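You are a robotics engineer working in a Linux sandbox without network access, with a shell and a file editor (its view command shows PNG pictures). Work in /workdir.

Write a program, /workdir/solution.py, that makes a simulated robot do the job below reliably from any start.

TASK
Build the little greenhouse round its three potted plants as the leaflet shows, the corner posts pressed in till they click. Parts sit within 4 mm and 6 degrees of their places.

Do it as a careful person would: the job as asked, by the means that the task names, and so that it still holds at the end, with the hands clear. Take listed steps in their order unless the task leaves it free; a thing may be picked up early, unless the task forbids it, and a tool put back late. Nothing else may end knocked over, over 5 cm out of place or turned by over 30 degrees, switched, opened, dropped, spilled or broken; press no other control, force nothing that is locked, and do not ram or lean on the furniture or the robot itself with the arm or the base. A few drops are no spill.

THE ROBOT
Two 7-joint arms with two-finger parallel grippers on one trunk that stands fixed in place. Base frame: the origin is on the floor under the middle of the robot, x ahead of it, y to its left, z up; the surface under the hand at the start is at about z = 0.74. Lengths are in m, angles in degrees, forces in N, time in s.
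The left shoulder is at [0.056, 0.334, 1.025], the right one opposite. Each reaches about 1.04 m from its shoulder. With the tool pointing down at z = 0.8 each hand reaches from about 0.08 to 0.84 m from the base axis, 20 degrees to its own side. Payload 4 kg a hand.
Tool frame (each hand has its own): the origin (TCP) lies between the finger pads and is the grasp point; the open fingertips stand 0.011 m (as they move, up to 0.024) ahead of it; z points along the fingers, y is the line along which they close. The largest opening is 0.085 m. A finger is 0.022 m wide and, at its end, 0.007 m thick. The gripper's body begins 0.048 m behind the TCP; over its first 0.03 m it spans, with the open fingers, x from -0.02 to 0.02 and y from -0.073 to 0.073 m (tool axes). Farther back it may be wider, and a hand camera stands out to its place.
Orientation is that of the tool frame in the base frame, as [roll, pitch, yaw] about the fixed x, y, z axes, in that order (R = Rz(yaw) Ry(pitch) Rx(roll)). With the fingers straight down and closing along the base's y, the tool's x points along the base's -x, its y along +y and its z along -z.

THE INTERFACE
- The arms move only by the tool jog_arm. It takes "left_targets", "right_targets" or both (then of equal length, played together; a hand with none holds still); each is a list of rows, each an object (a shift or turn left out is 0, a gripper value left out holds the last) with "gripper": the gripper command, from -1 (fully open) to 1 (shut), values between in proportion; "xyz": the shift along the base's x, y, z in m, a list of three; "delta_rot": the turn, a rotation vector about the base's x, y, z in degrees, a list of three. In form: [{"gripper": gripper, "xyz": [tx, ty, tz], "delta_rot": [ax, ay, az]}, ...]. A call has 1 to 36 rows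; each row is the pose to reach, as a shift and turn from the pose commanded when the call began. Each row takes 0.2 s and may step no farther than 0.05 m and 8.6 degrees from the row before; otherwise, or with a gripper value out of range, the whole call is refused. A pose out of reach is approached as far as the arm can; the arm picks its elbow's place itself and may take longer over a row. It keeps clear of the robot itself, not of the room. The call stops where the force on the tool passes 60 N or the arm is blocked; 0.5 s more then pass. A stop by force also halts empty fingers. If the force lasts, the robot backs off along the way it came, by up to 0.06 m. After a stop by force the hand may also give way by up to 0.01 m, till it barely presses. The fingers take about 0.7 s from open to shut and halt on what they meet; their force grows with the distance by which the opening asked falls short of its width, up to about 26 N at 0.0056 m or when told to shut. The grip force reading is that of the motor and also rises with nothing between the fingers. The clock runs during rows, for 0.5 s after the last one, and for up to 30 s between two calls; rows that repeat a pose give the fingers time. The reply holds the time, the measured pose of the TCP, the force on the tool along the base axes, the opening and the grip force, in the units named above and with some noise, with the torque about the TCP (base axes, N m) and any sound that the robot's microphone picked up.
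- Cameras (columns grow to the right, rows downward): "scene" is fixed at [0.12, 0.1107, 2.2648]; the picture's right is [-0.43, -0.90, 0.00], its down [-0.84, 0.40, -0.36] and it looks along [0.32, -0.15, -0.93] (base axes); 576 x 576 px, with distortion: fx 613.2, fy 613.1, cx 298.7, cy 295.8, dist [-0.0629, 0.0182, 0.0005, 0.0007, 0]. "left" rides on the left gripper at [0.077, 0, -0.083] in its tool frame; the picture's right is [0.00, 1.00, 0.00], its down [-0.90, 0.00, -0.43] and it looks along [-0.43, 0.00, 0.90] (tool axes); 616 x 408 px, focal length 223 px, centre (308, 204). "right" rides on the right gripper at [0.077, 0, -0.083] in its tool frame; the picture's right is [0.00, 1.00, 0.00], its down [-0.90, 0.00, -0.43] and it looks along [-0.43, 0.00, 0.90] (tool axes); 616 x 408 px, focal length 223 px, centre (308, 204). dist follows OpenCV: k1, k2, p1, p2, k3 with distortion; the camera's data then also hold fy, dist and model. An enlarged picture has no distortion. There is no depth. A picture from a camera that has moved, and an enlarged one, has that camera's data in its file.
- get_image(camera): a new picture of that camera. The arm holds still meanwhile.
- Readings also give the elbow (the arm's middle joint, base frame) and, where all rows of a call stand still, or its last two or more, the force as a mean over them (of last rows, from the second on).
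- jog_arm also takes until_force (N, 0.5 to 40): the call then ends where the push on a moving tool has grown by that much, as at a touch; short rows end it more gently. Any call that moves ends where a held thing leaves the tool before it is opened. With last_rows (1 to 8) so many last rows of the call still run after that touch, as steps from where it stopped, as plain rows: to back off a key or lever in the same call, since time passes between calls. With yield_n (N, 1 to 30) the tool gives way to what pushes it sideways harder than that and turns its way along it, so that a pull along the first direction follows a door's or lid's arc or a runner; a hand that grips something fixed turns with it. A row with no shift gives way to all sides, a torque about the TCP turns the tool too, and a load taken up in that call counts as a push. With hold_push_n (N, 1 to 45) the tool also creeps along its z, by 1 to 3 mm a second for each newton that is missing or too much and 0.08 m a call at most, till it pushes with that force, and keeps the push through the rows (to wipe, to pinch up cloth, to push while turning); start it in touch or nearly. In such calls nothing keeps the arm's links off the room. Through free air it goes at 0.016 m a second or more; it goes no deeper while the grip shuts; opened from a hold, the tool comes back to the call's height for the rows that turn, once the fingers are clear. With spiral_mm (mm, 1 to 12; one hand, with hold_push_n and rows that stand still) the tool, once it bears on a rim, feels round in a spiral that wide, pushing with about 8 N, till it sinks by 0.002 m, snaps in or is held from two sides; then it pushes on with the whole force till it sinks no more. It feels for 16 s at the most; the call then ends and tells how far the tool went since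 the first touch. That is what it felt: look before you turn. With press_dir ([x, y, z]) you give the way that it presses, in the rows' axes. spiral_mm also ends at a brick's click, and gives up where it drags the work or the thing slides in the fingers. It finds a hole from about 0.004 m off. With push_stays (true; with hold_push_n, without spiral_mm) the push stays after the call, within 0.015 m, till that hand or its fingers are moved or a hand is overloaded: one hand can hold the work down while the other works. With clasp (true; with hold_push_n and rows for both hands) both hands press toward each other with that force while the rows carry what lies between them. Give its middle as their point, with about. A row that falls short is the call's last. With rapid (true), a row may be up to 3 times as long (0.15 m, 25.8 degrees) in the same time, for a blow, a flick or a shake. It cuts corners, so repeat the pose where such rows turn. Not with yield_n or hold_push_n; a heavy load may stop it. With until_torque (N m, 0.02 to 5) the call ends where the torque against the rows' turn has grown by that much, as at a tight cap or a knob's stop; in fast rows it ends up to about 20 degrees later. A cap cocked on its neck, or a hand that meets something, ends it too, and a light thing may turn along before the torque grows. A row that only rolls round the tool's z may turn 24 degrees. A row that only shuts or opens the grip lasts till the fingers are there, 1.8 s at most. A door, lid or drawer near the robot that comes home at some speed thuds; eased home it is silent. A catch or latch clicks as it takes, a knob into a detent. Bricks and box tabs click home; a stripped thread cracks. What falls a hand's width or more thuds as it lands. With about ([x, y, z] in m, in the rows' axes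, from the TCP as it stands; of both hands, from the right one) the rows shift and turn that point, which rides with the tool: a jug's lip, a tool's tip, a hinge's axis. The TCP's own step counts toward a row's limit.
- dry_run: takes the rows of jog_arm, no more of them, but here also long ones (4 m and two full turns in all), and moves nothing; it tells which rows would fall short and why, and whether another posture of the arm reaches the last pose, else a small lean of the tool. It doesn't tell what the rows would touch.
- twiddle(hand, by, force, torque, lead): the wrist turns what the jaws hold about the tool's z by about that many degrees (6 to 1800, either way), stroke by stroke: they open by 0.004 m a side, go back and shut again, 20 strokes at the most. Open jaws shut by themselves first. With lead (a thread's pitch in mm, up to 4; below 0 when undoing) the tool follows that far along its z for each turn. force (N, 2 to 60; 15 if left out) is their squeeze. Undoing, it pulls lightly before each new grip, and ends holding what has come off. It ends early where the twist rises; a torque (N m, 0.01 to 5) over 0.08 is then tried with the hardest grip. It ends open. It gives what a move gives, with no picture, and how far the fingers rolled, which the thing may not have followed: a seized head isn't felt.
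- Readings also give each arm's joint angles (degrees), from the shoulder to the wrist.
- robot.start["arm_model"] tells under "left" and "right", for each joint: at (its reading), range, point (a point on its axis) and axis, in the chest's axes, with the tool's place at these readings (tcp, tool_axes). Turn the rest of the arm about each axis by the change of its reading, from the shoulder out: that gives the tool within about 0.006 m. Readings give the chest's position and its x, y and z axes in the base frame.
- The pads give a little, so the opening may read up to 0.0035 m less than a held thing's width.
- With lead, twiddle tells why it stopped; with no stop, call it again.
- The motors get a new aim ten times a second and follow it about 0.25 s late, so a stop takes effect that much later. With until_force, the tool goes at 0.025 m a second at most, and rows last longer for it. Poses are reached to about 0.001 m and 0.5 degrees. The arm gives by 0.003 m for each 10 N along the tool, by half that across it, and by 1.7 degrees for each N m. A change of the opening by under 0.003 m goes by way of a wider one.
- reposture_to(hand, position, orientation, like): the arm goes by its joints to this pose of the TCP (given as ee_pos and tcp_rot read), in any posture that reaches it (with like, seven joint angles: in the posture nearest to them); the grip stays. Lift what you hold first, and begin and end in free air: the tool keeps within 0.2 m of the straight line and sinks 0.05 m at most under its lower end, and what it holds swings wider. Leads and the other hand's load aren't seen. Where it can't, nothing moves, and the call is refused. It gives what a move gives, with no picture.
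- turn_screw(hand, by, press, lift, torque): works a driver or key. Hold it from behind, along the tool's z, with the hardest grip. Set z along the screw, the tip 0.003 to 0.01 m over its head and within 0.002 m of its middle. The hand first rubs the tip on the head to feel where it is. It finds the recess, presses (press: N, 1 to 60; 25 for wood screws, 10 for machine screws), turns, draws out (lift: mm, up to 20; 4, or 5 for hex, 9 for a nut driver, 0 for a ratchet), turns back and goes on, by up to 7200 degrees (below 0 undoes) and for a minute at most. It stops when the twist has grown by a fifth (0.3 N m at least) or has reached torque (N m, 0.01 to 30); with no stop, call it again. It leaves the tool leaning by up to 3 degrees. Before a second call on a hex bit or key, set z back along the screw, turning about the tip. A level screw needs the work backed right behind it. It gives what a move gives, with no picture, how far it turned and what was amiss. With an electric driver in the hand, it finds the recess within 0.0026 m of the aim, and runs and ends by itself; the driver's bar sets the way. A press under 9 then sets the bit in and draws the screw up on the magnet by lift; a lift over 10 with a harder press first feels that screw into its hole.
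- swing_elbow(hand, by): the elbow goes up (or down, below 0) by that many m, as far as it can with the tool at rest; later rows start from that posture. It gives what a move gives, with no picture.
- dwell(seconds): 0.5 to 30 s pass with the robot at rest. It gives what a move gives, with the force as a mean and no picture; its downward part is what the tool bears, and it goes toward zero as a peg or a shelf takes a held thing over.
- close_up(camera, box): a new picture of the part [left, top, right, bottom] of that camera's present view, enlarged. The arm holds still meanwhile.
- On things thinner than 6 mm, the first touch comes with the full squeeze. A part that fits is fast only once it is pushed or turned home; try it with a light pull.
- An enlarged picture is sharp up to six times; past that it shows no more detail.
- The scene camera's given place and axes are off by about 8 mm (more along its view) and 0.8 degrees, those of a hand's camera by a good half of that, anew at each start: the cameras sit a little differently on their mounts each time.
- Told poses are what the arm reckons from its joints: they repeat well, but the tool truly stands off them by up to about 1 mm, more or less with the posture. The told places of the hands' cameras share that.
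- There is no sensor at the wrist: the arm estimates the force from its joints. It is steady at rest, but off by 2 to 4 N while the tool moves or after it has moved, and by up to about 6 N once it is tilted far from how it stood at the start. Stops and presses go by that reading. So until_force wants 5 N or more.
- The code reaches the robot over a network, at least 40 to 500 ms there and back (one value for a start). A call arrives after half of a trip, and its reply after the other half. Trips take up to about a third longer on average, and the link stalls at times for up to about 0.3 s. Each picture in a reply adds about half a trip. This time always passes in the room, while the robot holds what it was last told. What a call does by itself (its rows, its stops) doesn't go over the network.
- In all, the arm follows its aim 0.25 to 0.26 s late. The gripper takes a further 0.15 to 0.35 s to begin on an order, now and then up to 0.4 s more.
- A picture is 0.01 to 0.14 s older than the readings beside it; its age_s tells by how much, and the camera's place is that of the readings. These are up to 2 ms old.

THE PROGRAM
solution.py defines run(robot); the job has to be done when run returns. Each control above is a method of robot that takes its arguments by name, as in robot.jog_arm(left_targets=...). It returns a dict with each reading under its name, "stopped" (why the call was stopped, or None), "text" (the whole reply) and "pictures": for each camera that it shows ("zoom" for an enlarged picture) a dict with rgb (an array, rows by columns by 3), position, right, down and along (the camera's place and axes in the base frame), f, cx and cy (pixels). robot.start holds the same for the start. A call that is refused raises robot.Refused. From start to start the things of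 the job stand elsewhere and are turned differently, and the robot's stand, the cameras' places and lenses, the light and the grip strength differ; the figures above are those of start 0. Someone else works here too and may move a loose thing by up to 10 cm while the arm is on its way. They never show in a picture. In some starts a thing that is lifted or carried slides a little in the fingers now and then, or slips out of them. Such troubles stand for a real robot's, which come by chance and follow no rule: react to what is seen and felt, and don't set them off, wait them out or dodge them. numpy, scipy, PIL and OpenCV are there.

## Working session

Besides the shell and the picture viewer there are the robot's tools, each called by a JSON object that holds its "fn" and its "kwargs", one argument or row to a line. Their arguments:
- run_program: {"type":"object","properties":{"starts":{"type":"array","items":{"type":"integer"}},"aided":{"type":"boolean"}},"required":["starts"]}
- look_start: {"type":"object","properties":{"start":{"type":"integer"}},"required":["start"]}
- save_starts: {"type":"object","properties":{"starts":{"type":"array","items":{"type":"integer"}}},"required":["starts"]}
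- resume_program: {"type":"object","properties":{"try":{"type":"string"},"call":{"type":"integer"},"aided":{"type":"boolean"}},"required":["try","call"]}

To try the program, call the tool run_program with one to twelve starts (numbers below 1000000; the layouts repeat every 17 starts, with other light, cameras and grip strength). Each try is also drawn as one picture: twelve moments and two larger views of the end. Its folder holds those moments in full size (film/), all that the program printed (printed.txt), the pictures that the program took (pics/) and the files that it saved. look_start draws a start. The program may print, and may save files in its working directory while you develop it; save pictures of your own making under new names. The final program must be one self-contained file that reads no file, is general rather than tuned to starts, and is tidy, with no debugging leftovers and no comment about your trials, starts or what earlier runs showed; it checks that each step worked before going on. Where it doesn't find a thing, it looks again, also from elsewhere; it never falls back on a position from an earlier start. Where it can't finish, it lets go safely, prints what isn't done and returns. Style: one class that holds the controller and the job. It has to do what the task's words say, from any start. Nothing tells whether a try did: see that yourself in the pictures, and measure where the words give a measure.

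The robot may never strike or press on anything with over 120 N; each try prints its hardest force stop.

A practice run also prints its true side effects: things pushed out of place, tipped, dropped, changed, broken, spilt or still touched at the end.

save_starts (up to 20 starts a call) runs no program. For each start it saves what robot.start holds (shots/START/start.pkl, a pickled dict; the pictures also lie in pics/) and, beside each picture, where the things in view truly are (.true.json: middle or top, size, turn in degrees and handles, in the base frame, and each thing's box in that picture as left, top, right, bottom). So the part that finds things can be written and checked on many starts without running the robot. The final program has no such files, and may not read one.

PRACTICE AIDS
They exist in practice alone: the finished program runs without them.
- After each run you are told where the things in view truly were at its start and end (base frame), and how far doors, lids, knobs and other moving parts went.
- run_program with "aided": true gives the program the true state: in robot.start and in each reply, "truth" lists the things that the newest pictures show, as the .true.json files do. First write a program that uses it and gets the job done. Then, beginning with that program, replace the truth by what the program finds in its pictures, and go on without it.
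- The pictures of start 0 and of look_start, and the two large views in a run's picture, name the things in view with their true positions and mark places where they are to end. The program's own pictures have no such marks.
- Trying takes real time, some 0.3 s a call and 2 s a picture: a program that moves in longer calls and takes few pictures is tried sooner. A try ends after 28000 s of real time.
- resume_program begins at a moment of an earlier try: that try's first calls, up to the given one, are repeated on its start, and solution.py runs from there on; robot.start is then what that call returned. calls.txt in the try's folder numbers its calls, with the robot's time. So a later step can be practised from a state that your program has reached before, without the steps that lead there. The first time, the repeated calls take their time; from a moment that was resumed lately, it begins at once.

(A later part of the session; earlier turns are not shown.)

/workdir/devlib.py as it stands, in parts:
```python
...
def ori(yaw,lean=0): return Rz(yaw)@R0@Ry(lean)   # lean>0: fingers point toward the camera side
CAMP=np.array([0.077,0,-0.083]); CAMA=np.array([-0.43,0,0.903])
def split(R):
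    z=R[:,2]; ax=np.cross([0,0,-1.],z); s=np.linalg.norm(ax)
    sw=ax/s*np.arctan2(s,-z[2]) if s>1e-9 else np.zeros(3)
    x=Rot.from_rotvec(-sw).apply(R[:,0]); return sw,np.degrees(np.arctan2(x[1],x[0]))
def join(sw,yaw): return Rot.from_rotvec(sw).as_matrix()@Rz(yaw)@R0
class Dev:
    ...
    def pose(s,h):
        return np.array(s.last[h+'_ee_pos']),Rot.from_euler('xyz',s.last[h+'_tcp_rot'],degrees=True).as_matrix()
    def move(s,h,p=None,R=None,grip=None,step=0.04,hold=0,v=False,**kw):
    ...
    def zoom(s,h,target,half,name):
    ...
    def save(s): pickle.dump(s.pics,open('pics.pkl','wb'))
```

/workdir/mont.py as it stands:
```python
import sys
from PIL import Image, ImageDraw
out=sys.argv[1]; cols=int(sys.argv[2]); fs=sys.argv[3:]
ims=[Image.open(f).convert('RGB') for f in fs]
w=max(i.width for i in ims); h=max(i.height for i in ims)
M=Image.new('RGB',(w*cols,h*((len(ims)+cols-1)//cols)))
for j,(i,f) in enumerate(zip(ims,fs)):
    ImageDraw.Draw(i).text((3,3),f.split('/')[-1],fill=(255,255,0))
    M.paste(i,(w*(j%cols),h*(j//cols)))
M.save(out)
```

View /workdir/v/a.png

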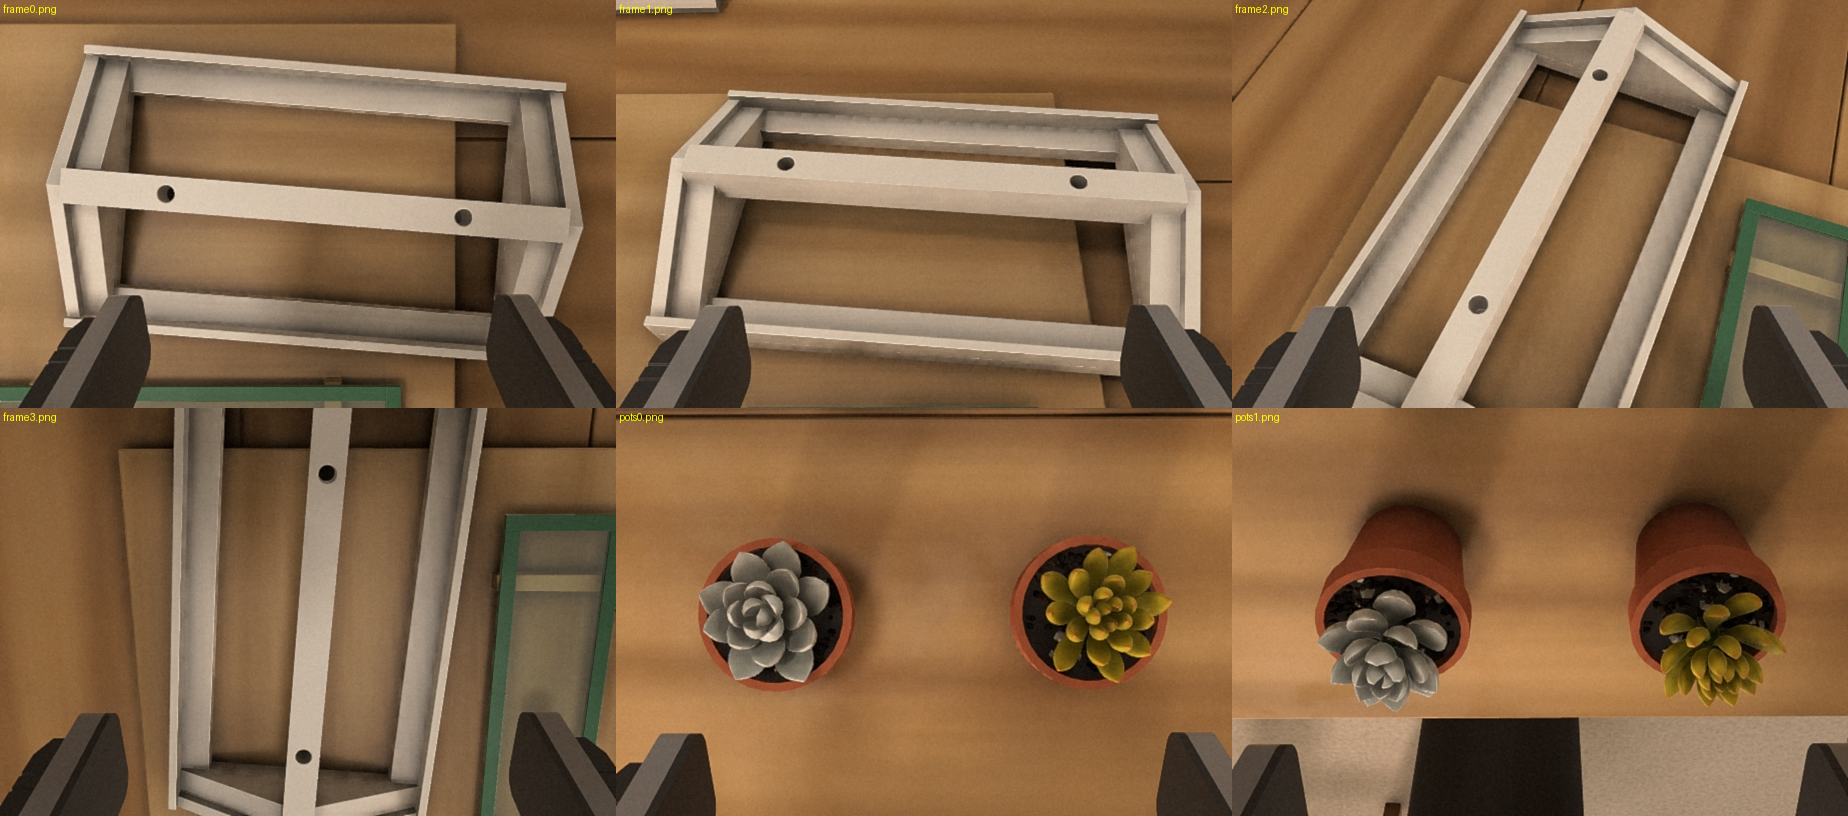

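```bash
cd /workdir && cat >> devlib.py <<'EOF'
def rodr(a,t):
    K=np.array([[0,-a[2],a[1]],[a[2],0,-a[0]],[-a[1],a[0],0]]); return np.eye(3)+np.sin(t)*K+(1-np.cos(t))*K@K
class Arm:
    def __init__(s,start,h):
        m=start['arm_model'][h]; c=np.array(start['chest position'])
        s.q0=np.radians(m['at']); s.pt=np.array(m['point'])+c; s.ax=np.array(m['axis']); s.ax/=np.linalg.norm(s.ax,axis=1)[:,None]
        s.tcp=np.array(m['tcp'])+c; s.R=Rot.from_matrix(np.array(m['tool_axes']).T).as_matrix(); s.lim=np.radians(m['range'])
    def fk(s,q):
        R=np.eye(3);t=np.zeros(3);P=[];A=[]
        for i in range(7):
            P.append(R@s.pt[i]+t);A.append(R@s.ax[i])
            Q=rodr(s.ax[i],q[i]-s.q0[i]); t=t+R@(s.pt[i]-Q@s.pt[i]); R=R@Q
        p=R@s.tcp+t;P=np.array(P);A=np.array(A)
        return p,R@s.R,P,np.vstack([np.cross(A,p-P).T,A.T])
    def step(s,q,p,R,it=3,free=1):
        for _ in range(it):
            a,B,P,J=s.fk(q); e=np.r_[p-a,Rot.from_matrix(R@B.T).as_rotvec()]; J[:,2]*=free
            q=np.clip(q+J.T@np.linalg.solve(J@J.T+1e-4*np.eye(6),e),s.lim[:,0],s.lim[:,1])
        return q,np.linalg.norm(e[:3])+.1*np.linalg.norm(e[3:])
    def ik(s,p,R):
        q=np.radians([0,25,0,80,0,75,0.]); p0,Ra,_,_=s.fk(q); s0,y0=split(Ra); s1,y1=split(R)
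        for t in np.linspace(0,1,9)[1:]: q,e=s.step(q,p0+(p-p0)*t,join(s0+(s1-s0)*t,y0+(y1-y0)*t),2,0)
        return s.step(q,p,R,6,0)
def goto(s,h,p,R):
    if not hasattr(s,'arm'): s.arm={k:Arm(s.r.start,k) for k in('left','right')}
    p=np.array(p,float); q,e=s.arm[h].ik(p,R); t0=s.last['time_s']
    s.last=s.r.reposture_to(hand=h,position=p.tolist(),orientation=Rot.from_matrix(R).as_euler('xyz',degrees=True).tolist(),like=np.degrees(q).tolist())
    s.cmd[h]=(p,R); s.yaw[h]=split(R)[1]; a,Q=s.pose(h); L=s.last
    print(h[0],'goto',p.round(4),'err',((a-p)*1000).round(1),Rot.from_matrix(Q@R.T).as_rotvec(degrees=True).round(2),'ik',round(e,4),np.degrees(q).round(),'q',np.round(L[h+'_joint angles']),'gap',L[h+'_finger_gap'],'dt',round(L['time_s']-t0,1),L['stopped'])
Dev.goto=goto
def gap(g): return 1-2*g/0.085
EOF
cat > t_body.py <<'EOF'
def run(robot):
    d=Dev(robot)
    try: body(d)
    finally: d.save()
def body(d):
    L='left';R_='right'
    d.goto(R_,[0.42,-0.33,1.05],ori(0))
    d.goto(L,[0.45,0.33,1.05],ori(0))
    G=ori(0,25)
    d.goto(L,[0.733,0.19,0.93],G)
    d.move(L,grip=gap(0.04)); d.move(L,[0.733,0.19,0.84],hold=1); d.move(L,grip=1,v=True)
    d.zoom(L,[0.733,0.19,0.84],0.06,'post_grip')
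    d.move(L,[0.733,0.19,0.96],step=0.02)
    d.goto(L,[0.58,0.08,1.0],G)
    d.zoom(L,[0.58,0.08,0.96],0.04,'post_held'); d.zoom(L,[0.58,0.08,0.96],0.3,'post_held_all')
    V=ori(-90,-60); T=np.array([0.58,0.08,0.93])
    d.goto(R_,T-V@CAMA*0.19-V@CAMP,V)
    d.zoom(R_,T,0.02,'post_foot'); d.zoom(R_,T+[0,0,0.06],0.13,'post_side')
    d.goto(R_,[0.42,-0.33,1.05],ori(0))
    H=np.array([0.68,0.085,0.762])
    d.goto(L,H+[0,0,0.089+0.03],G); d.move(L,H+[0,0,0.089+0.006],hold=1); d.zoom(L,H,0.03,'post_over')
    d.move(L,H+[0,0,0.089-0.02],until_force=6,step=0.005,v=True)
    for k in range(8):
        p,_=d.cmd[L]; d.move(L,p-[0,0,0.002],hold=2,v=True)
        if d.last['left_wrist_force'][2]>45: break
    d.move(L,grip=gap(0.04),v=True); d.move(L,H+[0,0,0.2])
    print([t for t in d.r.get_image(camera='scene')['truth'] if 'post' in t['name']])
    # cap
    G=ori(-90,0); C=np.array([0.452,0.28,0.786])
    d.goto(L,C+[0,0,0.15],G); d.move(L,grip=gap(0.03)); d.move(L,C+[0,0,0.006],hold=1); d.move(L,grip=1,v=True); d.zoom(L,C,0.3,'cap_grip')
    d.move(L,C+[0,0,0.2]); d.goto(L,[0.52,0.08,0.98],ori(0,0)); d.zoom(L,[0.52,0.08,0.96],0.3,'cap_held')
    T=np.array([0.52,0.08,0.955])
    d.goto(R_,T-V@CAMA*0.22-V@CAMP,V); d.zoom(R_,T,0.12,'cap_side'); d.zoom(R_,T+[0.06,0,0],0.02,'cap_peg')
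    d.move(L,[0.52,0.16,0.98],ori(-80,0)); d.zoom(R_,[0.52,0.08,0.96],0.02,'cap_end')
    d.goto(R_,[0.42,-0.33,1.05],ori(0))
    d.goto(L,C+[0,0,0.15],G); d.move(L,C+[0,0,0.007],hold=1); d.move(L,grip=gap(0.03)); d.move(L,C+[0,0,0.25])
    # frame
    F=np.array([0.672,-0.366,0.793]); G=ori(85,0)
    d.goto(R_,F+[0,0,0.15],G); d.move(R_,grip=gap(0.04)); d.move(R_,F+[0,0,0.004],hold=1); d.move(R_,grip=1,v=True); d.move(R_,F+[0,0,0.25]); d.zoom(R_,F+[0,0,0.23],0.3,'frame_held')
    d.goto(R_,[0.52,-0.12,1.08],ori(90,0))
    V=ori(90,-75); T=np.array([0.52,-0.02,1.04])
    d.goto(L,T-V@CAMA*0.22-V@CAMP,V); d.zoom(L,T,0.1,'frame_end')
    d.move(R_,[0.52,-0.1,1.15],ori(90,0)); d.zoom(L,[0.52,-0.05,1.11],0.12,'frame_under')
    d.move(R_,[0.52,-0.1,1.08],ori(0,0)); d.zoom(L,[0.52,-0.04,1.05],0.13,'frame_side')
    d.move(R_,[0.52,-0.05,1.15],ori(0,30)); d.zoom(L,[0.52,-0.05,1.12],0.14,'frame_under2')
    d.goto(L,[0.45,0.33,1.05],ori(0))
    d.goto(R_,F+[0,0,0.15],G); d.move(R_,F+[0,0,0.005],hold=1);d.move(R_,grip=gap(0.04)); d.move(R_,F+[0,0,0.2])
    # pot
    P=np.array([0.474,-0.094,0.74]); G=ori(90,0)
    d.goto(R_,P+[0,0,0.2],G); d.move(R_,grip=gap(0.07)); d.move(R_,P+[0,0,0.04],hold=1); d.move(R_,grip=1,v=True); d.move(R_,P+[0,0,0.25]); d.zoom(R_,P+[0,0,0.23],0.08,'pot_held')
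    d.goto(R_,[0.52,-0.02,1.0],ori(90,0)); V=ori(90,-65); T=np.array([0.52,-0.02,0.99])
    d.goto(L,T-V@CAMA*0.25-V@CAMP,V); d.zoom(L,T,0.07,'pot_side')
EOF
cat devlib.py t_body.py > solution.py
```

```text
(no output)
```

{"fn": "run_program", "kwargs": {
  "starts": [4],
  "aided": true
}}

```text
start 4: the program ran to its end; ended at 179 s after 77 calls; force stops 0; side effects: house pot gold is still touched; picture: runs/005_start4/film.png
truly, at the start (base frame, m): potted ruby houseleek middle [0.443, -0.279, 0.782], turned 128.0 degrees; potted white ghost plant middle [0.474, 0.0, 0.774], turned 48.0 degrees; potted golden sedum middle [0.474, -0.094, 0.774], turned 6.0 degrees; long wall pane middle [0.629, 0.28, 0.795], turned -90.0 degrees; long wall pane middle [0.679, 0.28, 0.795], turned -90.0 degrees; short wall pane middle [0.579, 0.35, 0.795], turned -90.0 degrees; short wall pane middle [0.579, 0.21, 0.795], turned -90.0 degrees; roof frame middle [0.672, -0.366, 0.771], turned 85.0 degrees; roof pane middle [0.515, 0.28, 0.766], turned -90.0 degrees; roof pane middle [0.56, -0.305, 0.766], turned -90.0 degrees; ridge cap middle [0.452, 0.28, 0.765], turned -90.0 degrees; corner post middle [0.733, 0.37, 0.809], turned -90.0 degrees; corner post middle [0.733, 0.31, 0.809], turned -90.0 degrees; corner post middle [0.733, 0.25, 0.809], turned -90.0 degrees; corner post middle [0.733, 0.19, 0.809], turned -90.0 degrees; greenhouse pane board middle [0.595, 0.28, 0.755], turned -90.0 degrees
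truly, at the end (base frame, m): potted ruby houseleek middle [0.443, -0.279, 0.782], turned 128.0 degrees; potted white ghost plant middle [0.474, 0.0, 0.774], turned 48.0 degrees; potted golden sedum middle [0.52, -0.02, 0.993], turned 6.0 degrees; long wall pane middle [0.629, 0.28, 0.795], turned -90.0 degrees; long wall pane middle [0.679, 0.28, 0.795], turned -90.0 degrees; short wall pane middle [0.579, 0.35, 0.795], turned -90.0 degrees; short wall pane middle [0.579, 0.21, 0.795], turned -90.0 degrees; roof frame middle [0.672, -0.366, 0.771], turned 85.0 degrees; roof pane middle [0.515, 0.28, 0.766], turned -90.0 degrees; roof pane middle [0.56, -0.305, 0.766], turned -90.0 degrees; ridge cap middle [0.452, 0.28, 0.765], turned -90.0 degrees; corner post middle [0.733, 0.37, 0.809], turned -90.0 degrees; corner post middle [0.733, 0.31, 0.809], turned -90.0 degrees; corner post middle [0.733, 0.25, 0.809], turned -90.0 degrees; corner post middle [0.68, 0.085, 0.806], turned -90.0 degrees; slate base middle [0.625, -0.015, 0.756], turned -90.0 degrees
 err [0.3 0.3 0.1] [-0.   0.  -0.1] F [-2.2, -1.2, -2.1] gap 0.014 q [ 55.  14.  17.  79.  16.  64. -43.] elb [0.1231, -0.2489, 1.4329] None
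   frame_under2 [190, 188, 426, 344] 581.9 [ 0.0754 -0.0004 -0.0828] [-0.4291  0.0014  0.9032] [ 0.0014  1.     -0.001 ]
l goto [0.45 0.33 1.05] err [0.4 0.1 0.6] [-0.   0.1  0. ] ik 0.0 [-0. 12.  0. 93. -0. 76.  0.] q [ 1. 12.  1. 92. -0. 76.  0.] gap 0.03 dt 5.5 None
r goto [ 0.672 -0.366  0.943] err [ 0.1 -0.3 -0.7] [0.  0.  0.1] ik 0.0 [-3. 46.  0. 55.  0. 79. 88.] q [-4. 46. -1. 55.  0. 78. 88.] gap 0.014 dt 7.7 None
r to [ 0.672 -0.366  0.798] err [-0.3  0.   0.2] [0.  0.  0.1] F [-2.0, -0.2, 0.0] gap 0.014 q [-4. 55. -1. 66.  1. 59. 88.] elb [0.402, -0.36, 1.269] None
r to [ 0.672 -0.366  0.798] err [-0.2  0.  -0.1] [-0.01 -0.1   0.1 ] F [-2.9, 0.3, 0.4] gap 0.0404 q [-4. 55. -1. 66.  1. 59. 88.] elb [0.402, -0.36, 1.269] None
r to [ 0.672 -0.366  0.993] err [-0.1 -0.1 -0. ] [-0.01 -0.1   0.1 ] F [-1.6, -0.4, 0.4] gap 0.0404 q [-4. 45. -0. 48.  0. 86. 88.] elb [0.358, -0.3541, 1.321] None
r goto [ 0.474 -0.094  0.94 ] err [-0.5  0.4  0.4] [-0.1 -0.2  0.1] ik 0.0 [30. 28.  0. 90.  0. 62. 60.] q [29. 28. -1. 90.  1. 62. 60.] gap 0.0404 dt 2.9 None
r to [ 0.474 -0.094  0.94 ] err [0.  0.  0.2] [-0.1 -0.1  0.1] F [-0.2, -1.2, -0.2] gap 0.0704 q [29. 28. -1. 90.  1. 62. 60.] elb [0.236, -0.239, 1.3962] None
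r to [ 0.474 -0.094  0.78 ] err [0.  0.  0.2] [-0.1 -0.1  0.1] F [-2.4, 1.2, 0.5] gap 0.0704 q [ 30.  42.  -0. 100.   0.  38.  60.] elb [0.3079, -0.196, 1.3372] None
r to [ 0.474 -0.094  0.78 ] err [0.1 0.1 0.7] [-0.1 -0.2  0.1] F [-4.2, 1.4, 2.3] gap 0.0452 q [ 30.  42.  -0. 100.   0.  38.  60.] elb [0.3079, -0.196, 1.3372] None
    ["right joints allow a turn about the tool's z of: [290.0, -170.0]"]
r to [ 0.474 -0.094  0.99 ] err [-0.3 -0.7  0.2] [-0.1 -0.1  0.1] F [-2.5, -0.1, -0.4] gap 0.0452 q [28. 25. -2. 84.  1. 70. 60.] elb [0.2211, -0.2489, 1.405] None
   pot_held [166, 153, 450, 341] 483.6 [ 0.0755 -0.0015 -0.0784] [-0.4295 -0.0011  0.9031] [-0.0008  1.      0.0008]
r goto [ 0.52 -0.02  1.  ] err [ 0.   0.3 -1. ] [-0.1 -0.1  0.1] ik 0.0 [34. 36.  0. 65.  0. 80. 56.] q [34. 36. -1. 65.  0. 79. 56.] gap 0.0452 dt 2.7 None
l goto [0.52   0.1223 1.0227] err [ 0.4  0.  -0.1] [ 0.  -0.  -0.1] ik 0.0 [ -9.  35.   0.  99. -66.  79. -46.] q [-10.  35.  -1.  99. -65.  79. -47.] gap 0.03 dt 4.4 None
   pot_side [245, 162, 370, 245] 1095.9 [ 0.0754 -0.0005 -0.0828] [-0.4304 -0.0005  0.9027] [0.0006 1.     0.0008]
```

```bash
cd /workdir; R=$(ls -d runs/* | tail -1); grep -v '^   [a-z]' $R/printed.txt | sed 's/elb \[[^]]*\]//' | cut -c1-260 | head -60; cd $R; python3 ../../mont.py ../../v/a.png 3 post_grip.png post_held.png post_held_all.png post_foot.png post_side.png post_over.png cap_held.png cap_side.png cap_peg.png cap_end.png frame_held.png frame_end.png;  python3 ../../mont.py ../../v/b.png 3 frame_under.png frame_side.png frame_under2.png pot_held.png pot_side.png cap_grip.png
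```

```text
r goto [ 0.42 -0.33  1.05] err [-0.1  0.2  0.4] [-0.  0.  0.] ik 0.0 [-0.  8.  0. 97.  0. 75.  0.] q [-2.  8. -2. 97.  0. 75. -0.] gap 0.0853 dt 8.1 None
l goto [0.45 0.33 1.05] err [-0.1 -0.3  0. ] [-0.1  0.1  0.1] ik 0.0 [-0. 12.  0. 93. -0. 76.  0.] q [-0. 12.  0. 92. -0. 76.  0.] gap 0.0853 dt 8.7 None
l goto [0.733 0.19  0.93 ] err [ 0.6  0.1 -0.5] [0.18 0.   0.18] ik 0.0 [ 14.  41.   0.  74.   9.  41. -20.] q [ 15.  41.   0.  74.   9.  41. -20.] gap 0.0853 dt 2.9 None
l to [0.733 0.19  0.93 ] err [ 0.5  0.  -0.1] [ 0.09 -0.1   0.04] F [-0.1, -1.7, 1.5] gap 0.04 q [ 15.  41.   0.  74.   9.  41. -20.]  None
l to [0.733 0.19  0.84 ] err [-0.5 -0.2  0.1] [ 0.18 -0.1   0.08] F [-0.3, -1.8, 0.8] gap 0.04 q [ 16.  47.   2.  80.  10.  29. -22.]  None
l to [0.733 0.19  0.84 ] err [-0.5 -0.2  0.1] [ 0.18 -0.1   0.08] F [-0.4, -1.9, 0.8] gap 0.018 q [ 16.  47.   2.  80.  10.  29. -22.]  None
    ["left joints allow a turn about the tool's z of: [230.0, -200.0]"]
l to [0.733 0.19  0.96 ] err [-0.9  0.7  0. ] [0.18 0.   0.08] F [-1.1, -0.3, 0.0] gap 0.018 q [ 14.  39.   0.  72.   9.  46. -19.]  None
l goto [0.58 0.08 1.  ] err [ 0.1 -0.4  0.1] [0.09 0.1  0.14] ik 0.0 [ 33.  25.   0.  89.  18.  46. -43.] q [ 33.  25.   1.  89.  18.  46. -43.] gap 0.018 dt 2.2 None
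r goto [0.58   0.0009 0.9702] err [-0.3 -0.1 -0.4] [-0.  -0.   0.1] ik 0.0 [  7.  43.   0.  88. -70.  66. -55.] q [  6.  43.  -1.  88. -70.  66. -55.] gap 0.0853 dt 6.0 None
r goto [ 0.42 -0.33  1.05] err [ 0.1 -0.3  0.1] [-0.1  0.   0. ] ik 0.0 [-0.  8.  0. 97.  0. 75.  0.] q [ 3.  8.  3. 98. -0. 75.  1.] gap 0.0853 dt 5.9 None
l goto [0.68  0.085 0.881] err [ 0.4  0.3 -0.1] [0.09 0.1  0.14] ik 0.0 [ 26.  43.   0.  81.  19.  35. -40.] q [ 27.  43.   2.  81.  17.  36. -39.] gap 0.018 dt 2.0 None
l to [0.68  0.085 0.857] err [-0.2 -0.1  0.5] [0.09 0.1  0.14] F [0.6, -0.5, 1.3] gap 0.018 q [ 28.  44.   2.  82.  17.  32. -40.]  None
l to [0.68  0.085 0.831] err [-0.2  0.   7.4] [-0.   0.1  0.2] F [-1.7, -1.8, -1.0] gap 0.018 q [ 28.  46.   3.  83.  18.  30. -40.]  stopped in row 6 (left hand): the force on the tool changed by as much as was asked; the commanded pose now lies on the row's 
    ["left joints allow a turn about the tool's z of: [250.0, -190.0]", 'heard: snap', "stopped in row 6 (left hand): the force on the tool changed by as much as was asked; the commanded pose now lies on the row's line, as far along as the tool got"]
l to [0.6798 0.085  0.8364] err [-0.1  0.   2. ] [-0.   0.1  0.2] F [-1.6, -2.5, 1.9] gap 0.018 q [ 28.  46.   3.  83.  18.  30. -40.]  None
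    ["left joints allow a turn about the tool's z of: [250.0, -190.0]"]
l to [0.6798 0.085  0.8344] err [-0.1  0.   4.1] [-0.  -0.   0.2] F [-1.7, -2.4, 5.2] gap 0.018 q [ 28.  46.   3.  83.  18.  30. -40.]  None
    ["left joints allow a turn about the tool's z of: [250.0, -190.0]"]
l to [0.6798 0.085  0.8324] err [-0.1  0.   6. ] [0.  0.  0.3] F [-3.3, -1.6, 8.1] gap 0.018 q [ 28.  46.   3.  83.  18.  30. -41.]  None
    ["left joints allow a turn about the tool's z of: [250.0, -190.0]"]
l to [0.6798 0.085  0.8304] err [-0.1  0.   8. ] [0.  0.  0.3] F [-4.1, 0.2, 10.4] gap 0.018 q [ 28.  46.   3.  83.  18.  30. -41.]  None
    ["left joints allow a turn about the tool's z of: [250.0, -190.0]"]
l to [0.6798 0.085  0.8284] err [-0.1  0.  10. ] [ 0.  -0.1  0.3] F [-4.4, -0.2, 13.0] gap 0.018 q [ 28.  46.   3.  83.  18.  30. -41.]  None
    ["left joints allow a turn about the tool's z of: [250.0, -190.0]"]
l to [0.6797 0.085  0.8364] err [0. 0. 2.] [ 0.  -0.2  0.3] F [-6.1, 1.3, 15.9] gap 0.018 q [ 29.  46.   4.  83.  18.  29. -41.]  None
    ["left joints allow a turn about the tool's z of: [250.0, -190.0]"]
l to [0.6797 0.085  0.8344] err [0. 0. 4.] [ 0.  -0.3  0.3] F [-7.6, 1.8, 18.0] gap 0.018 q [ 29.  46.   4.  83.  18.  29. -41.]  None
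    ["left joints allow a turn about the tool's z of: [250.0, -190.0]"]
l to [0.6797 0.085  0.8324] err [0.  0.  5.9] [-0.09 -0.5   0.26] F [-8.6, 3.2, 19.5] gap 0.018 q [ 29.  46.   4.  84.  18.  29. -41.]  None
    ["left joints allow a turn about the tool's z of: [250.0, -190.0]"]
l to [0.6797 0.085  0.8324] err [ 0.3 -0.4  5.5] [-0.09 -0.5   0.26] F [-1.4, -2.0, -1.4] gap 0.04 q [ 29.  46.   4.  84.  18.  29. -41.]  None
    ["left joints allow a turn about the tool's z of: [250.0, -190.0]"]
l to [0.68  0.085 0.962] err [ 0.   0.4 -9.6] [-0.18 -0.    0.22] F [0.6, -2.0, -0.1] gap 0.04 q [ 27.  38.   0.  75.  15.  45. -35.]  None
[{'name': 'corner post', 'centre': [0.733, 0.37, 0.809], 'size': [0.018, 0.018, 0.116], 'yaw': -90.0, 'tilt': 0, 'foot_top_z': [0.751, 0.867]}, {'name': 'corner post', 'centre': [0.733, 0.31, 0.809], 'size': [0.018, 0.018, 0.116], 'yaw': -90.0, 'tilt': 0, 'foo
l goto [0.452 0.28  0.936] err [0.1 0.2 0.6] [ 0.1 -0.1  0.3] ik 0.0 [  7.  19.   0. 106.  -0.  56.  83.] q [  5.  19.  -2. 106.   1.  56.  82.] gap 0.04 dt 7.8 None
l to [0.452 0.28  0.936] err [0.3 0.1 0.6] [ 0.1 -0.1 -0.2] F [1.6, -1.4, 0.3] gap 0.03 q [  5.  19.  -3. 106.   1.  56.  82.]  None
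l to [0.452 0.28  0.792] err [ 0.3 -0.4  0.1] [ 0.1 -0.1 -0.2] F [1.5, 0.8, 0.9] gap 0.03 q [  6.  34.  -1. 116.   1.  30.  82.]  None
l to [0.452 0.28  0.792] err [ 0.  -0.4 -0.2] [ 0.1 -0.1 -0.2] F [-0.1, -0.4, 1.4] gap 0.008 q [  6.  34.  -1. 116.   1.  30.  82.]  None
    ["left joints allow a turn about the tool's z of: [160.0, -320.0]"]
l to [0.452 0.28  0.986] err [-0.4  0.9  0.1] [ 0.1 -0.1 -0.2] F [0.0, -2.1, -0.7] gap 0.008 q [  5.  15.  -3. 100.   1.  64.  82.]  None
l goto [0.52 0.08 0.98] err [ 0.2  0.3 -0.3] [ 0.1  0.2 -0.2] ik 0.0 [ 28.  32.   0.  75.  -0.  73. -28.] q [ 29.  32.   0.  75.  -0.  73. -28.] gap 0.008 dt 6.6 None
r goto [ 0.52   -0.029   0.9976] err [-0.7  0.1  0.5] [ 0.1   0.05 -0.01] ik 0.0 [  4.  34.   0. 100. -70.  67. -51.] q [  3.  34.  -2. 100. -69.  66. -51.] gap 0.0853 dt 5.2 None
l to [0.52 0.16 0.98] err [-0.1  0.1 -0.5] [-0.12  0.08  0.3 ] F [-0.3, -0.8, -1.1] gap 0.008 q [  9.  29. -18.  82.   9.  70.  52.]  None
r goto [ 0.42 -0.33  1.05] err [-0.5 -0.2  0.3] [ 0.  -0.2  0.1] ik 0.0 [-0.  8.  0. 97.  0. 75.  0.] q [ 2.  8.  2. 98. -0. 75.  1.] gap 0.0853 dt 5.1 None
l goto [0.452 0.28  0.936] err [0.1 0.3 0.7] [0.2 0.  0.1] ik 0.0 [  7.  19.   0. 106.  -0.  56.  83.] q [  6.  19.  -1. 105.   1.  56.  82.] gap 0.008 dt 2.7 None
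l to [0.452 0.28  0.793] err [ 0.2 -0.4  3.4] [0.2 0.  0.2] F [-1.7, 0.7, 8.3] gap 0.008 q [  6.  34.  -1. 115.   2.  31.  81.]  None
l to [0.452 0.28  0.793] err [ 0.  -0.4  3.4] [0.2 0.1 0.1] F [0.8, 0.5, 0.1] gap 0.03 q [  6.  34.  -1. 115.   2.  31.  81.]  None
l to [0.452 0.28  1.036] err [-0.4  0.1  0.1] [ 0.2 -0.1  0.1] F [0.3, -0.8, -0.9] gap 0.03 q [ 4. 13. -4. 94.  1. 73. 82.]  None
r goto [ 0.672 -0.366  0.943] err [ 0.3 -0.3 -0. ] [ 0.22  0.18 -0.2 ] ik 0.0 [-3. 46.  0. 55.  0. 79. 88.] q [-4. 47. -0. 54.  0. 79. 88.] gap 0.0853 dt 5.5 None
r to [ 0.672 -0.366  0.943] err [ 0.1 -0.2  0.4] [ 0.22  0.18 -0.2 ] F [-2.3, -1.8, 2.4] gap 0.04 q [-4. 47. -0. 55.  0. 79. 88.]  None
r to [ 0.672 -0.366  0.797] err [-0.2 -0.3 -0.2] [ 0.22  0.18 -0.2 ] F [-1.6, -1.0, 1.0] gap 0.04 q [-4. 55. -1. 66.  1. 59. 88.]  None
r to [ 0.672 -0.366  0.797] err [-0.3 -0.3  0.1] [ 0.21  0.08 -0.1 ] F [-1.7, -0.4, 0.9] gap 0.014 q [-4. 55. -1. 66.  1. 59. 88.]  None
    ["right joints allow a turn about the tool's z of: [300.0, -110.0]"]
r to [ 0.672 -0.366  1.043] err [-0.4  0.4 -0.2] [ 0.23  0.28 -0.2 ] F [-0.2, -2.0, -2.5] gap 0.014 q [-4. 46. -2. 38.  2. 96. 88.]  None
r goto [ 0.52 -0.12  1.08] err [ 0.   0.4 -0.3] [-0.1  0.1  0.1] ik 0.0 [24. 27.  0. 65.  0. 88. 66.] q [24. 27. -2. 64.  1. 88. 65.] gap 0.014 dt 2.9 None
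l goto [0.52   0.0963 1.0529] err [ 0.   0.3 -0.1] [ 0.2  -0.1   0.09] ik 0.0 [ -8.  36.   0. 101. -74.  85. -43.] q [ -8.  36.   0. 101. -74.  84. -43.] gap 0.03 dt 7.4 None
r to [ 0.52 -0.1   1.15] err [ 0.  -0.3 -0.5] [-0.1  0.1  0.1] F [-2.9, -0.7, -1.1] gap 0.014 q [ 26.  30.  -2.  48.   1. 103.  63.]  None
r to [ 0.52 -0.1   1.08] err [ 0.1  0.4 -0.3] [0.1 0.2 0.3] F [-3.2, -0.9, 0.5] gap 0.014 q [ 34.  29.  15.  63.  -7.  90. -21.]  None
r to [ 0.52 -0.05  1.15] err [0.3 0.3 0.1] [-0.   0.  -0.1] F [-2.2, -1.2, -2.1] gap 0.014 q [ 55.  14.  17.  79.  16.  64. -43.]  None
```

View /workdir/v/a.png

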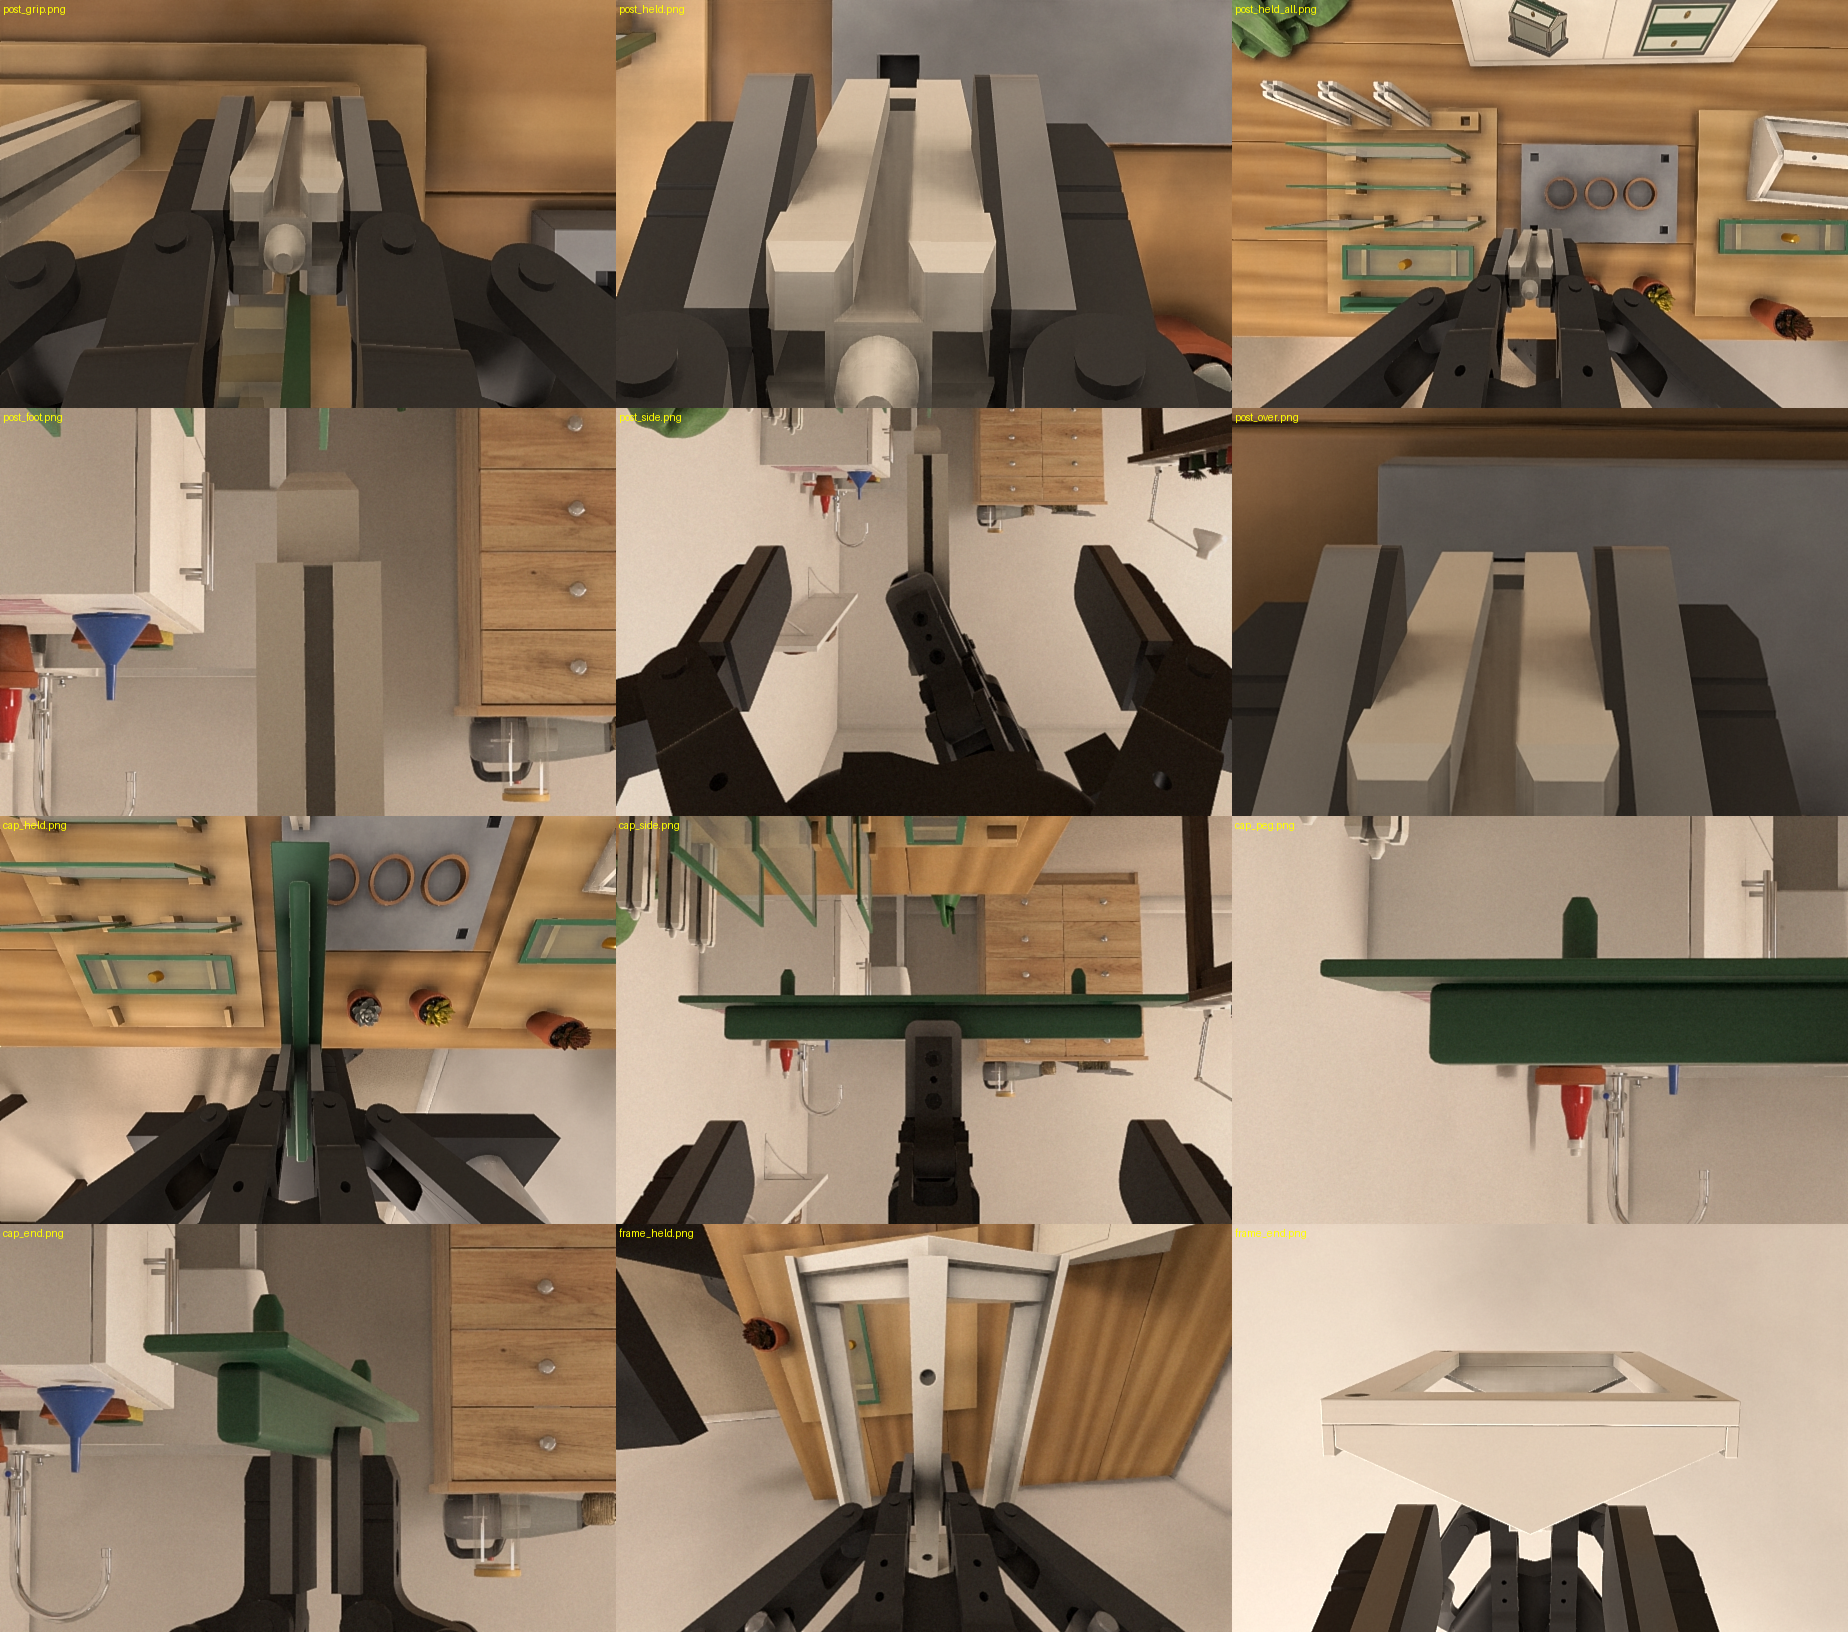

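View /workdir/v/b.png

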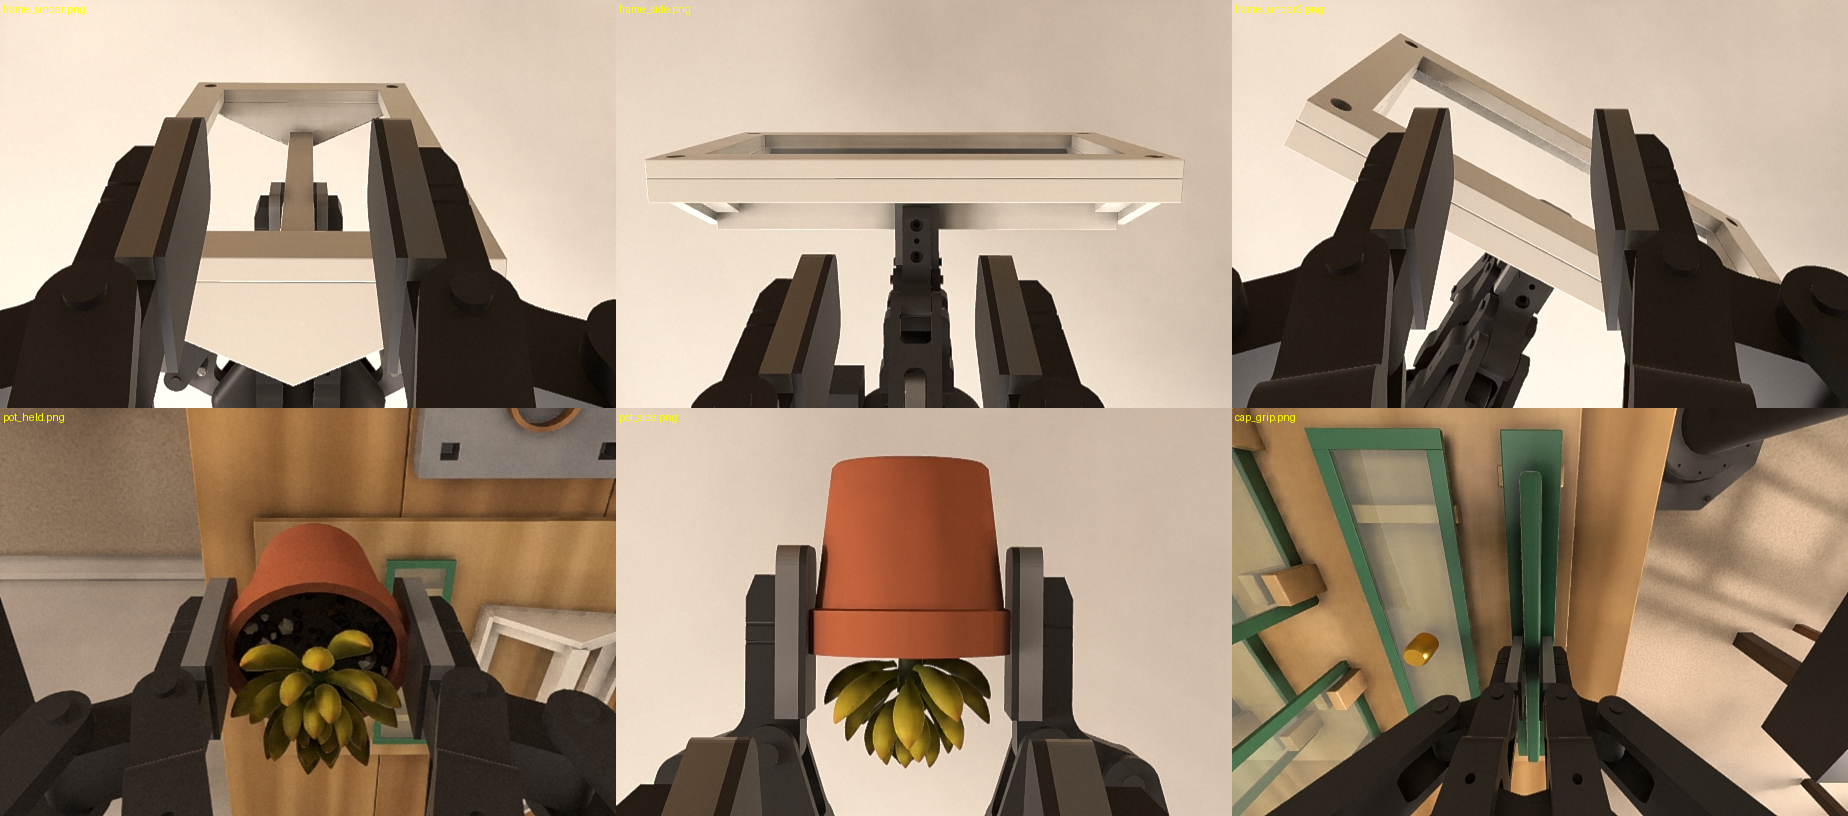

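```bash
ls /workdir /workdir/runs
```

```text
/workdir:
cal0.py
cal4_cam.pkl
cal4_tcp.pkl
chk.py
devlib.py
kin.py
mont.py
pics
runs
shots
solution.py
start0
t_body.py
v

/workdir/runs:
002_start4
003_start4
004_start4
005_start4
```

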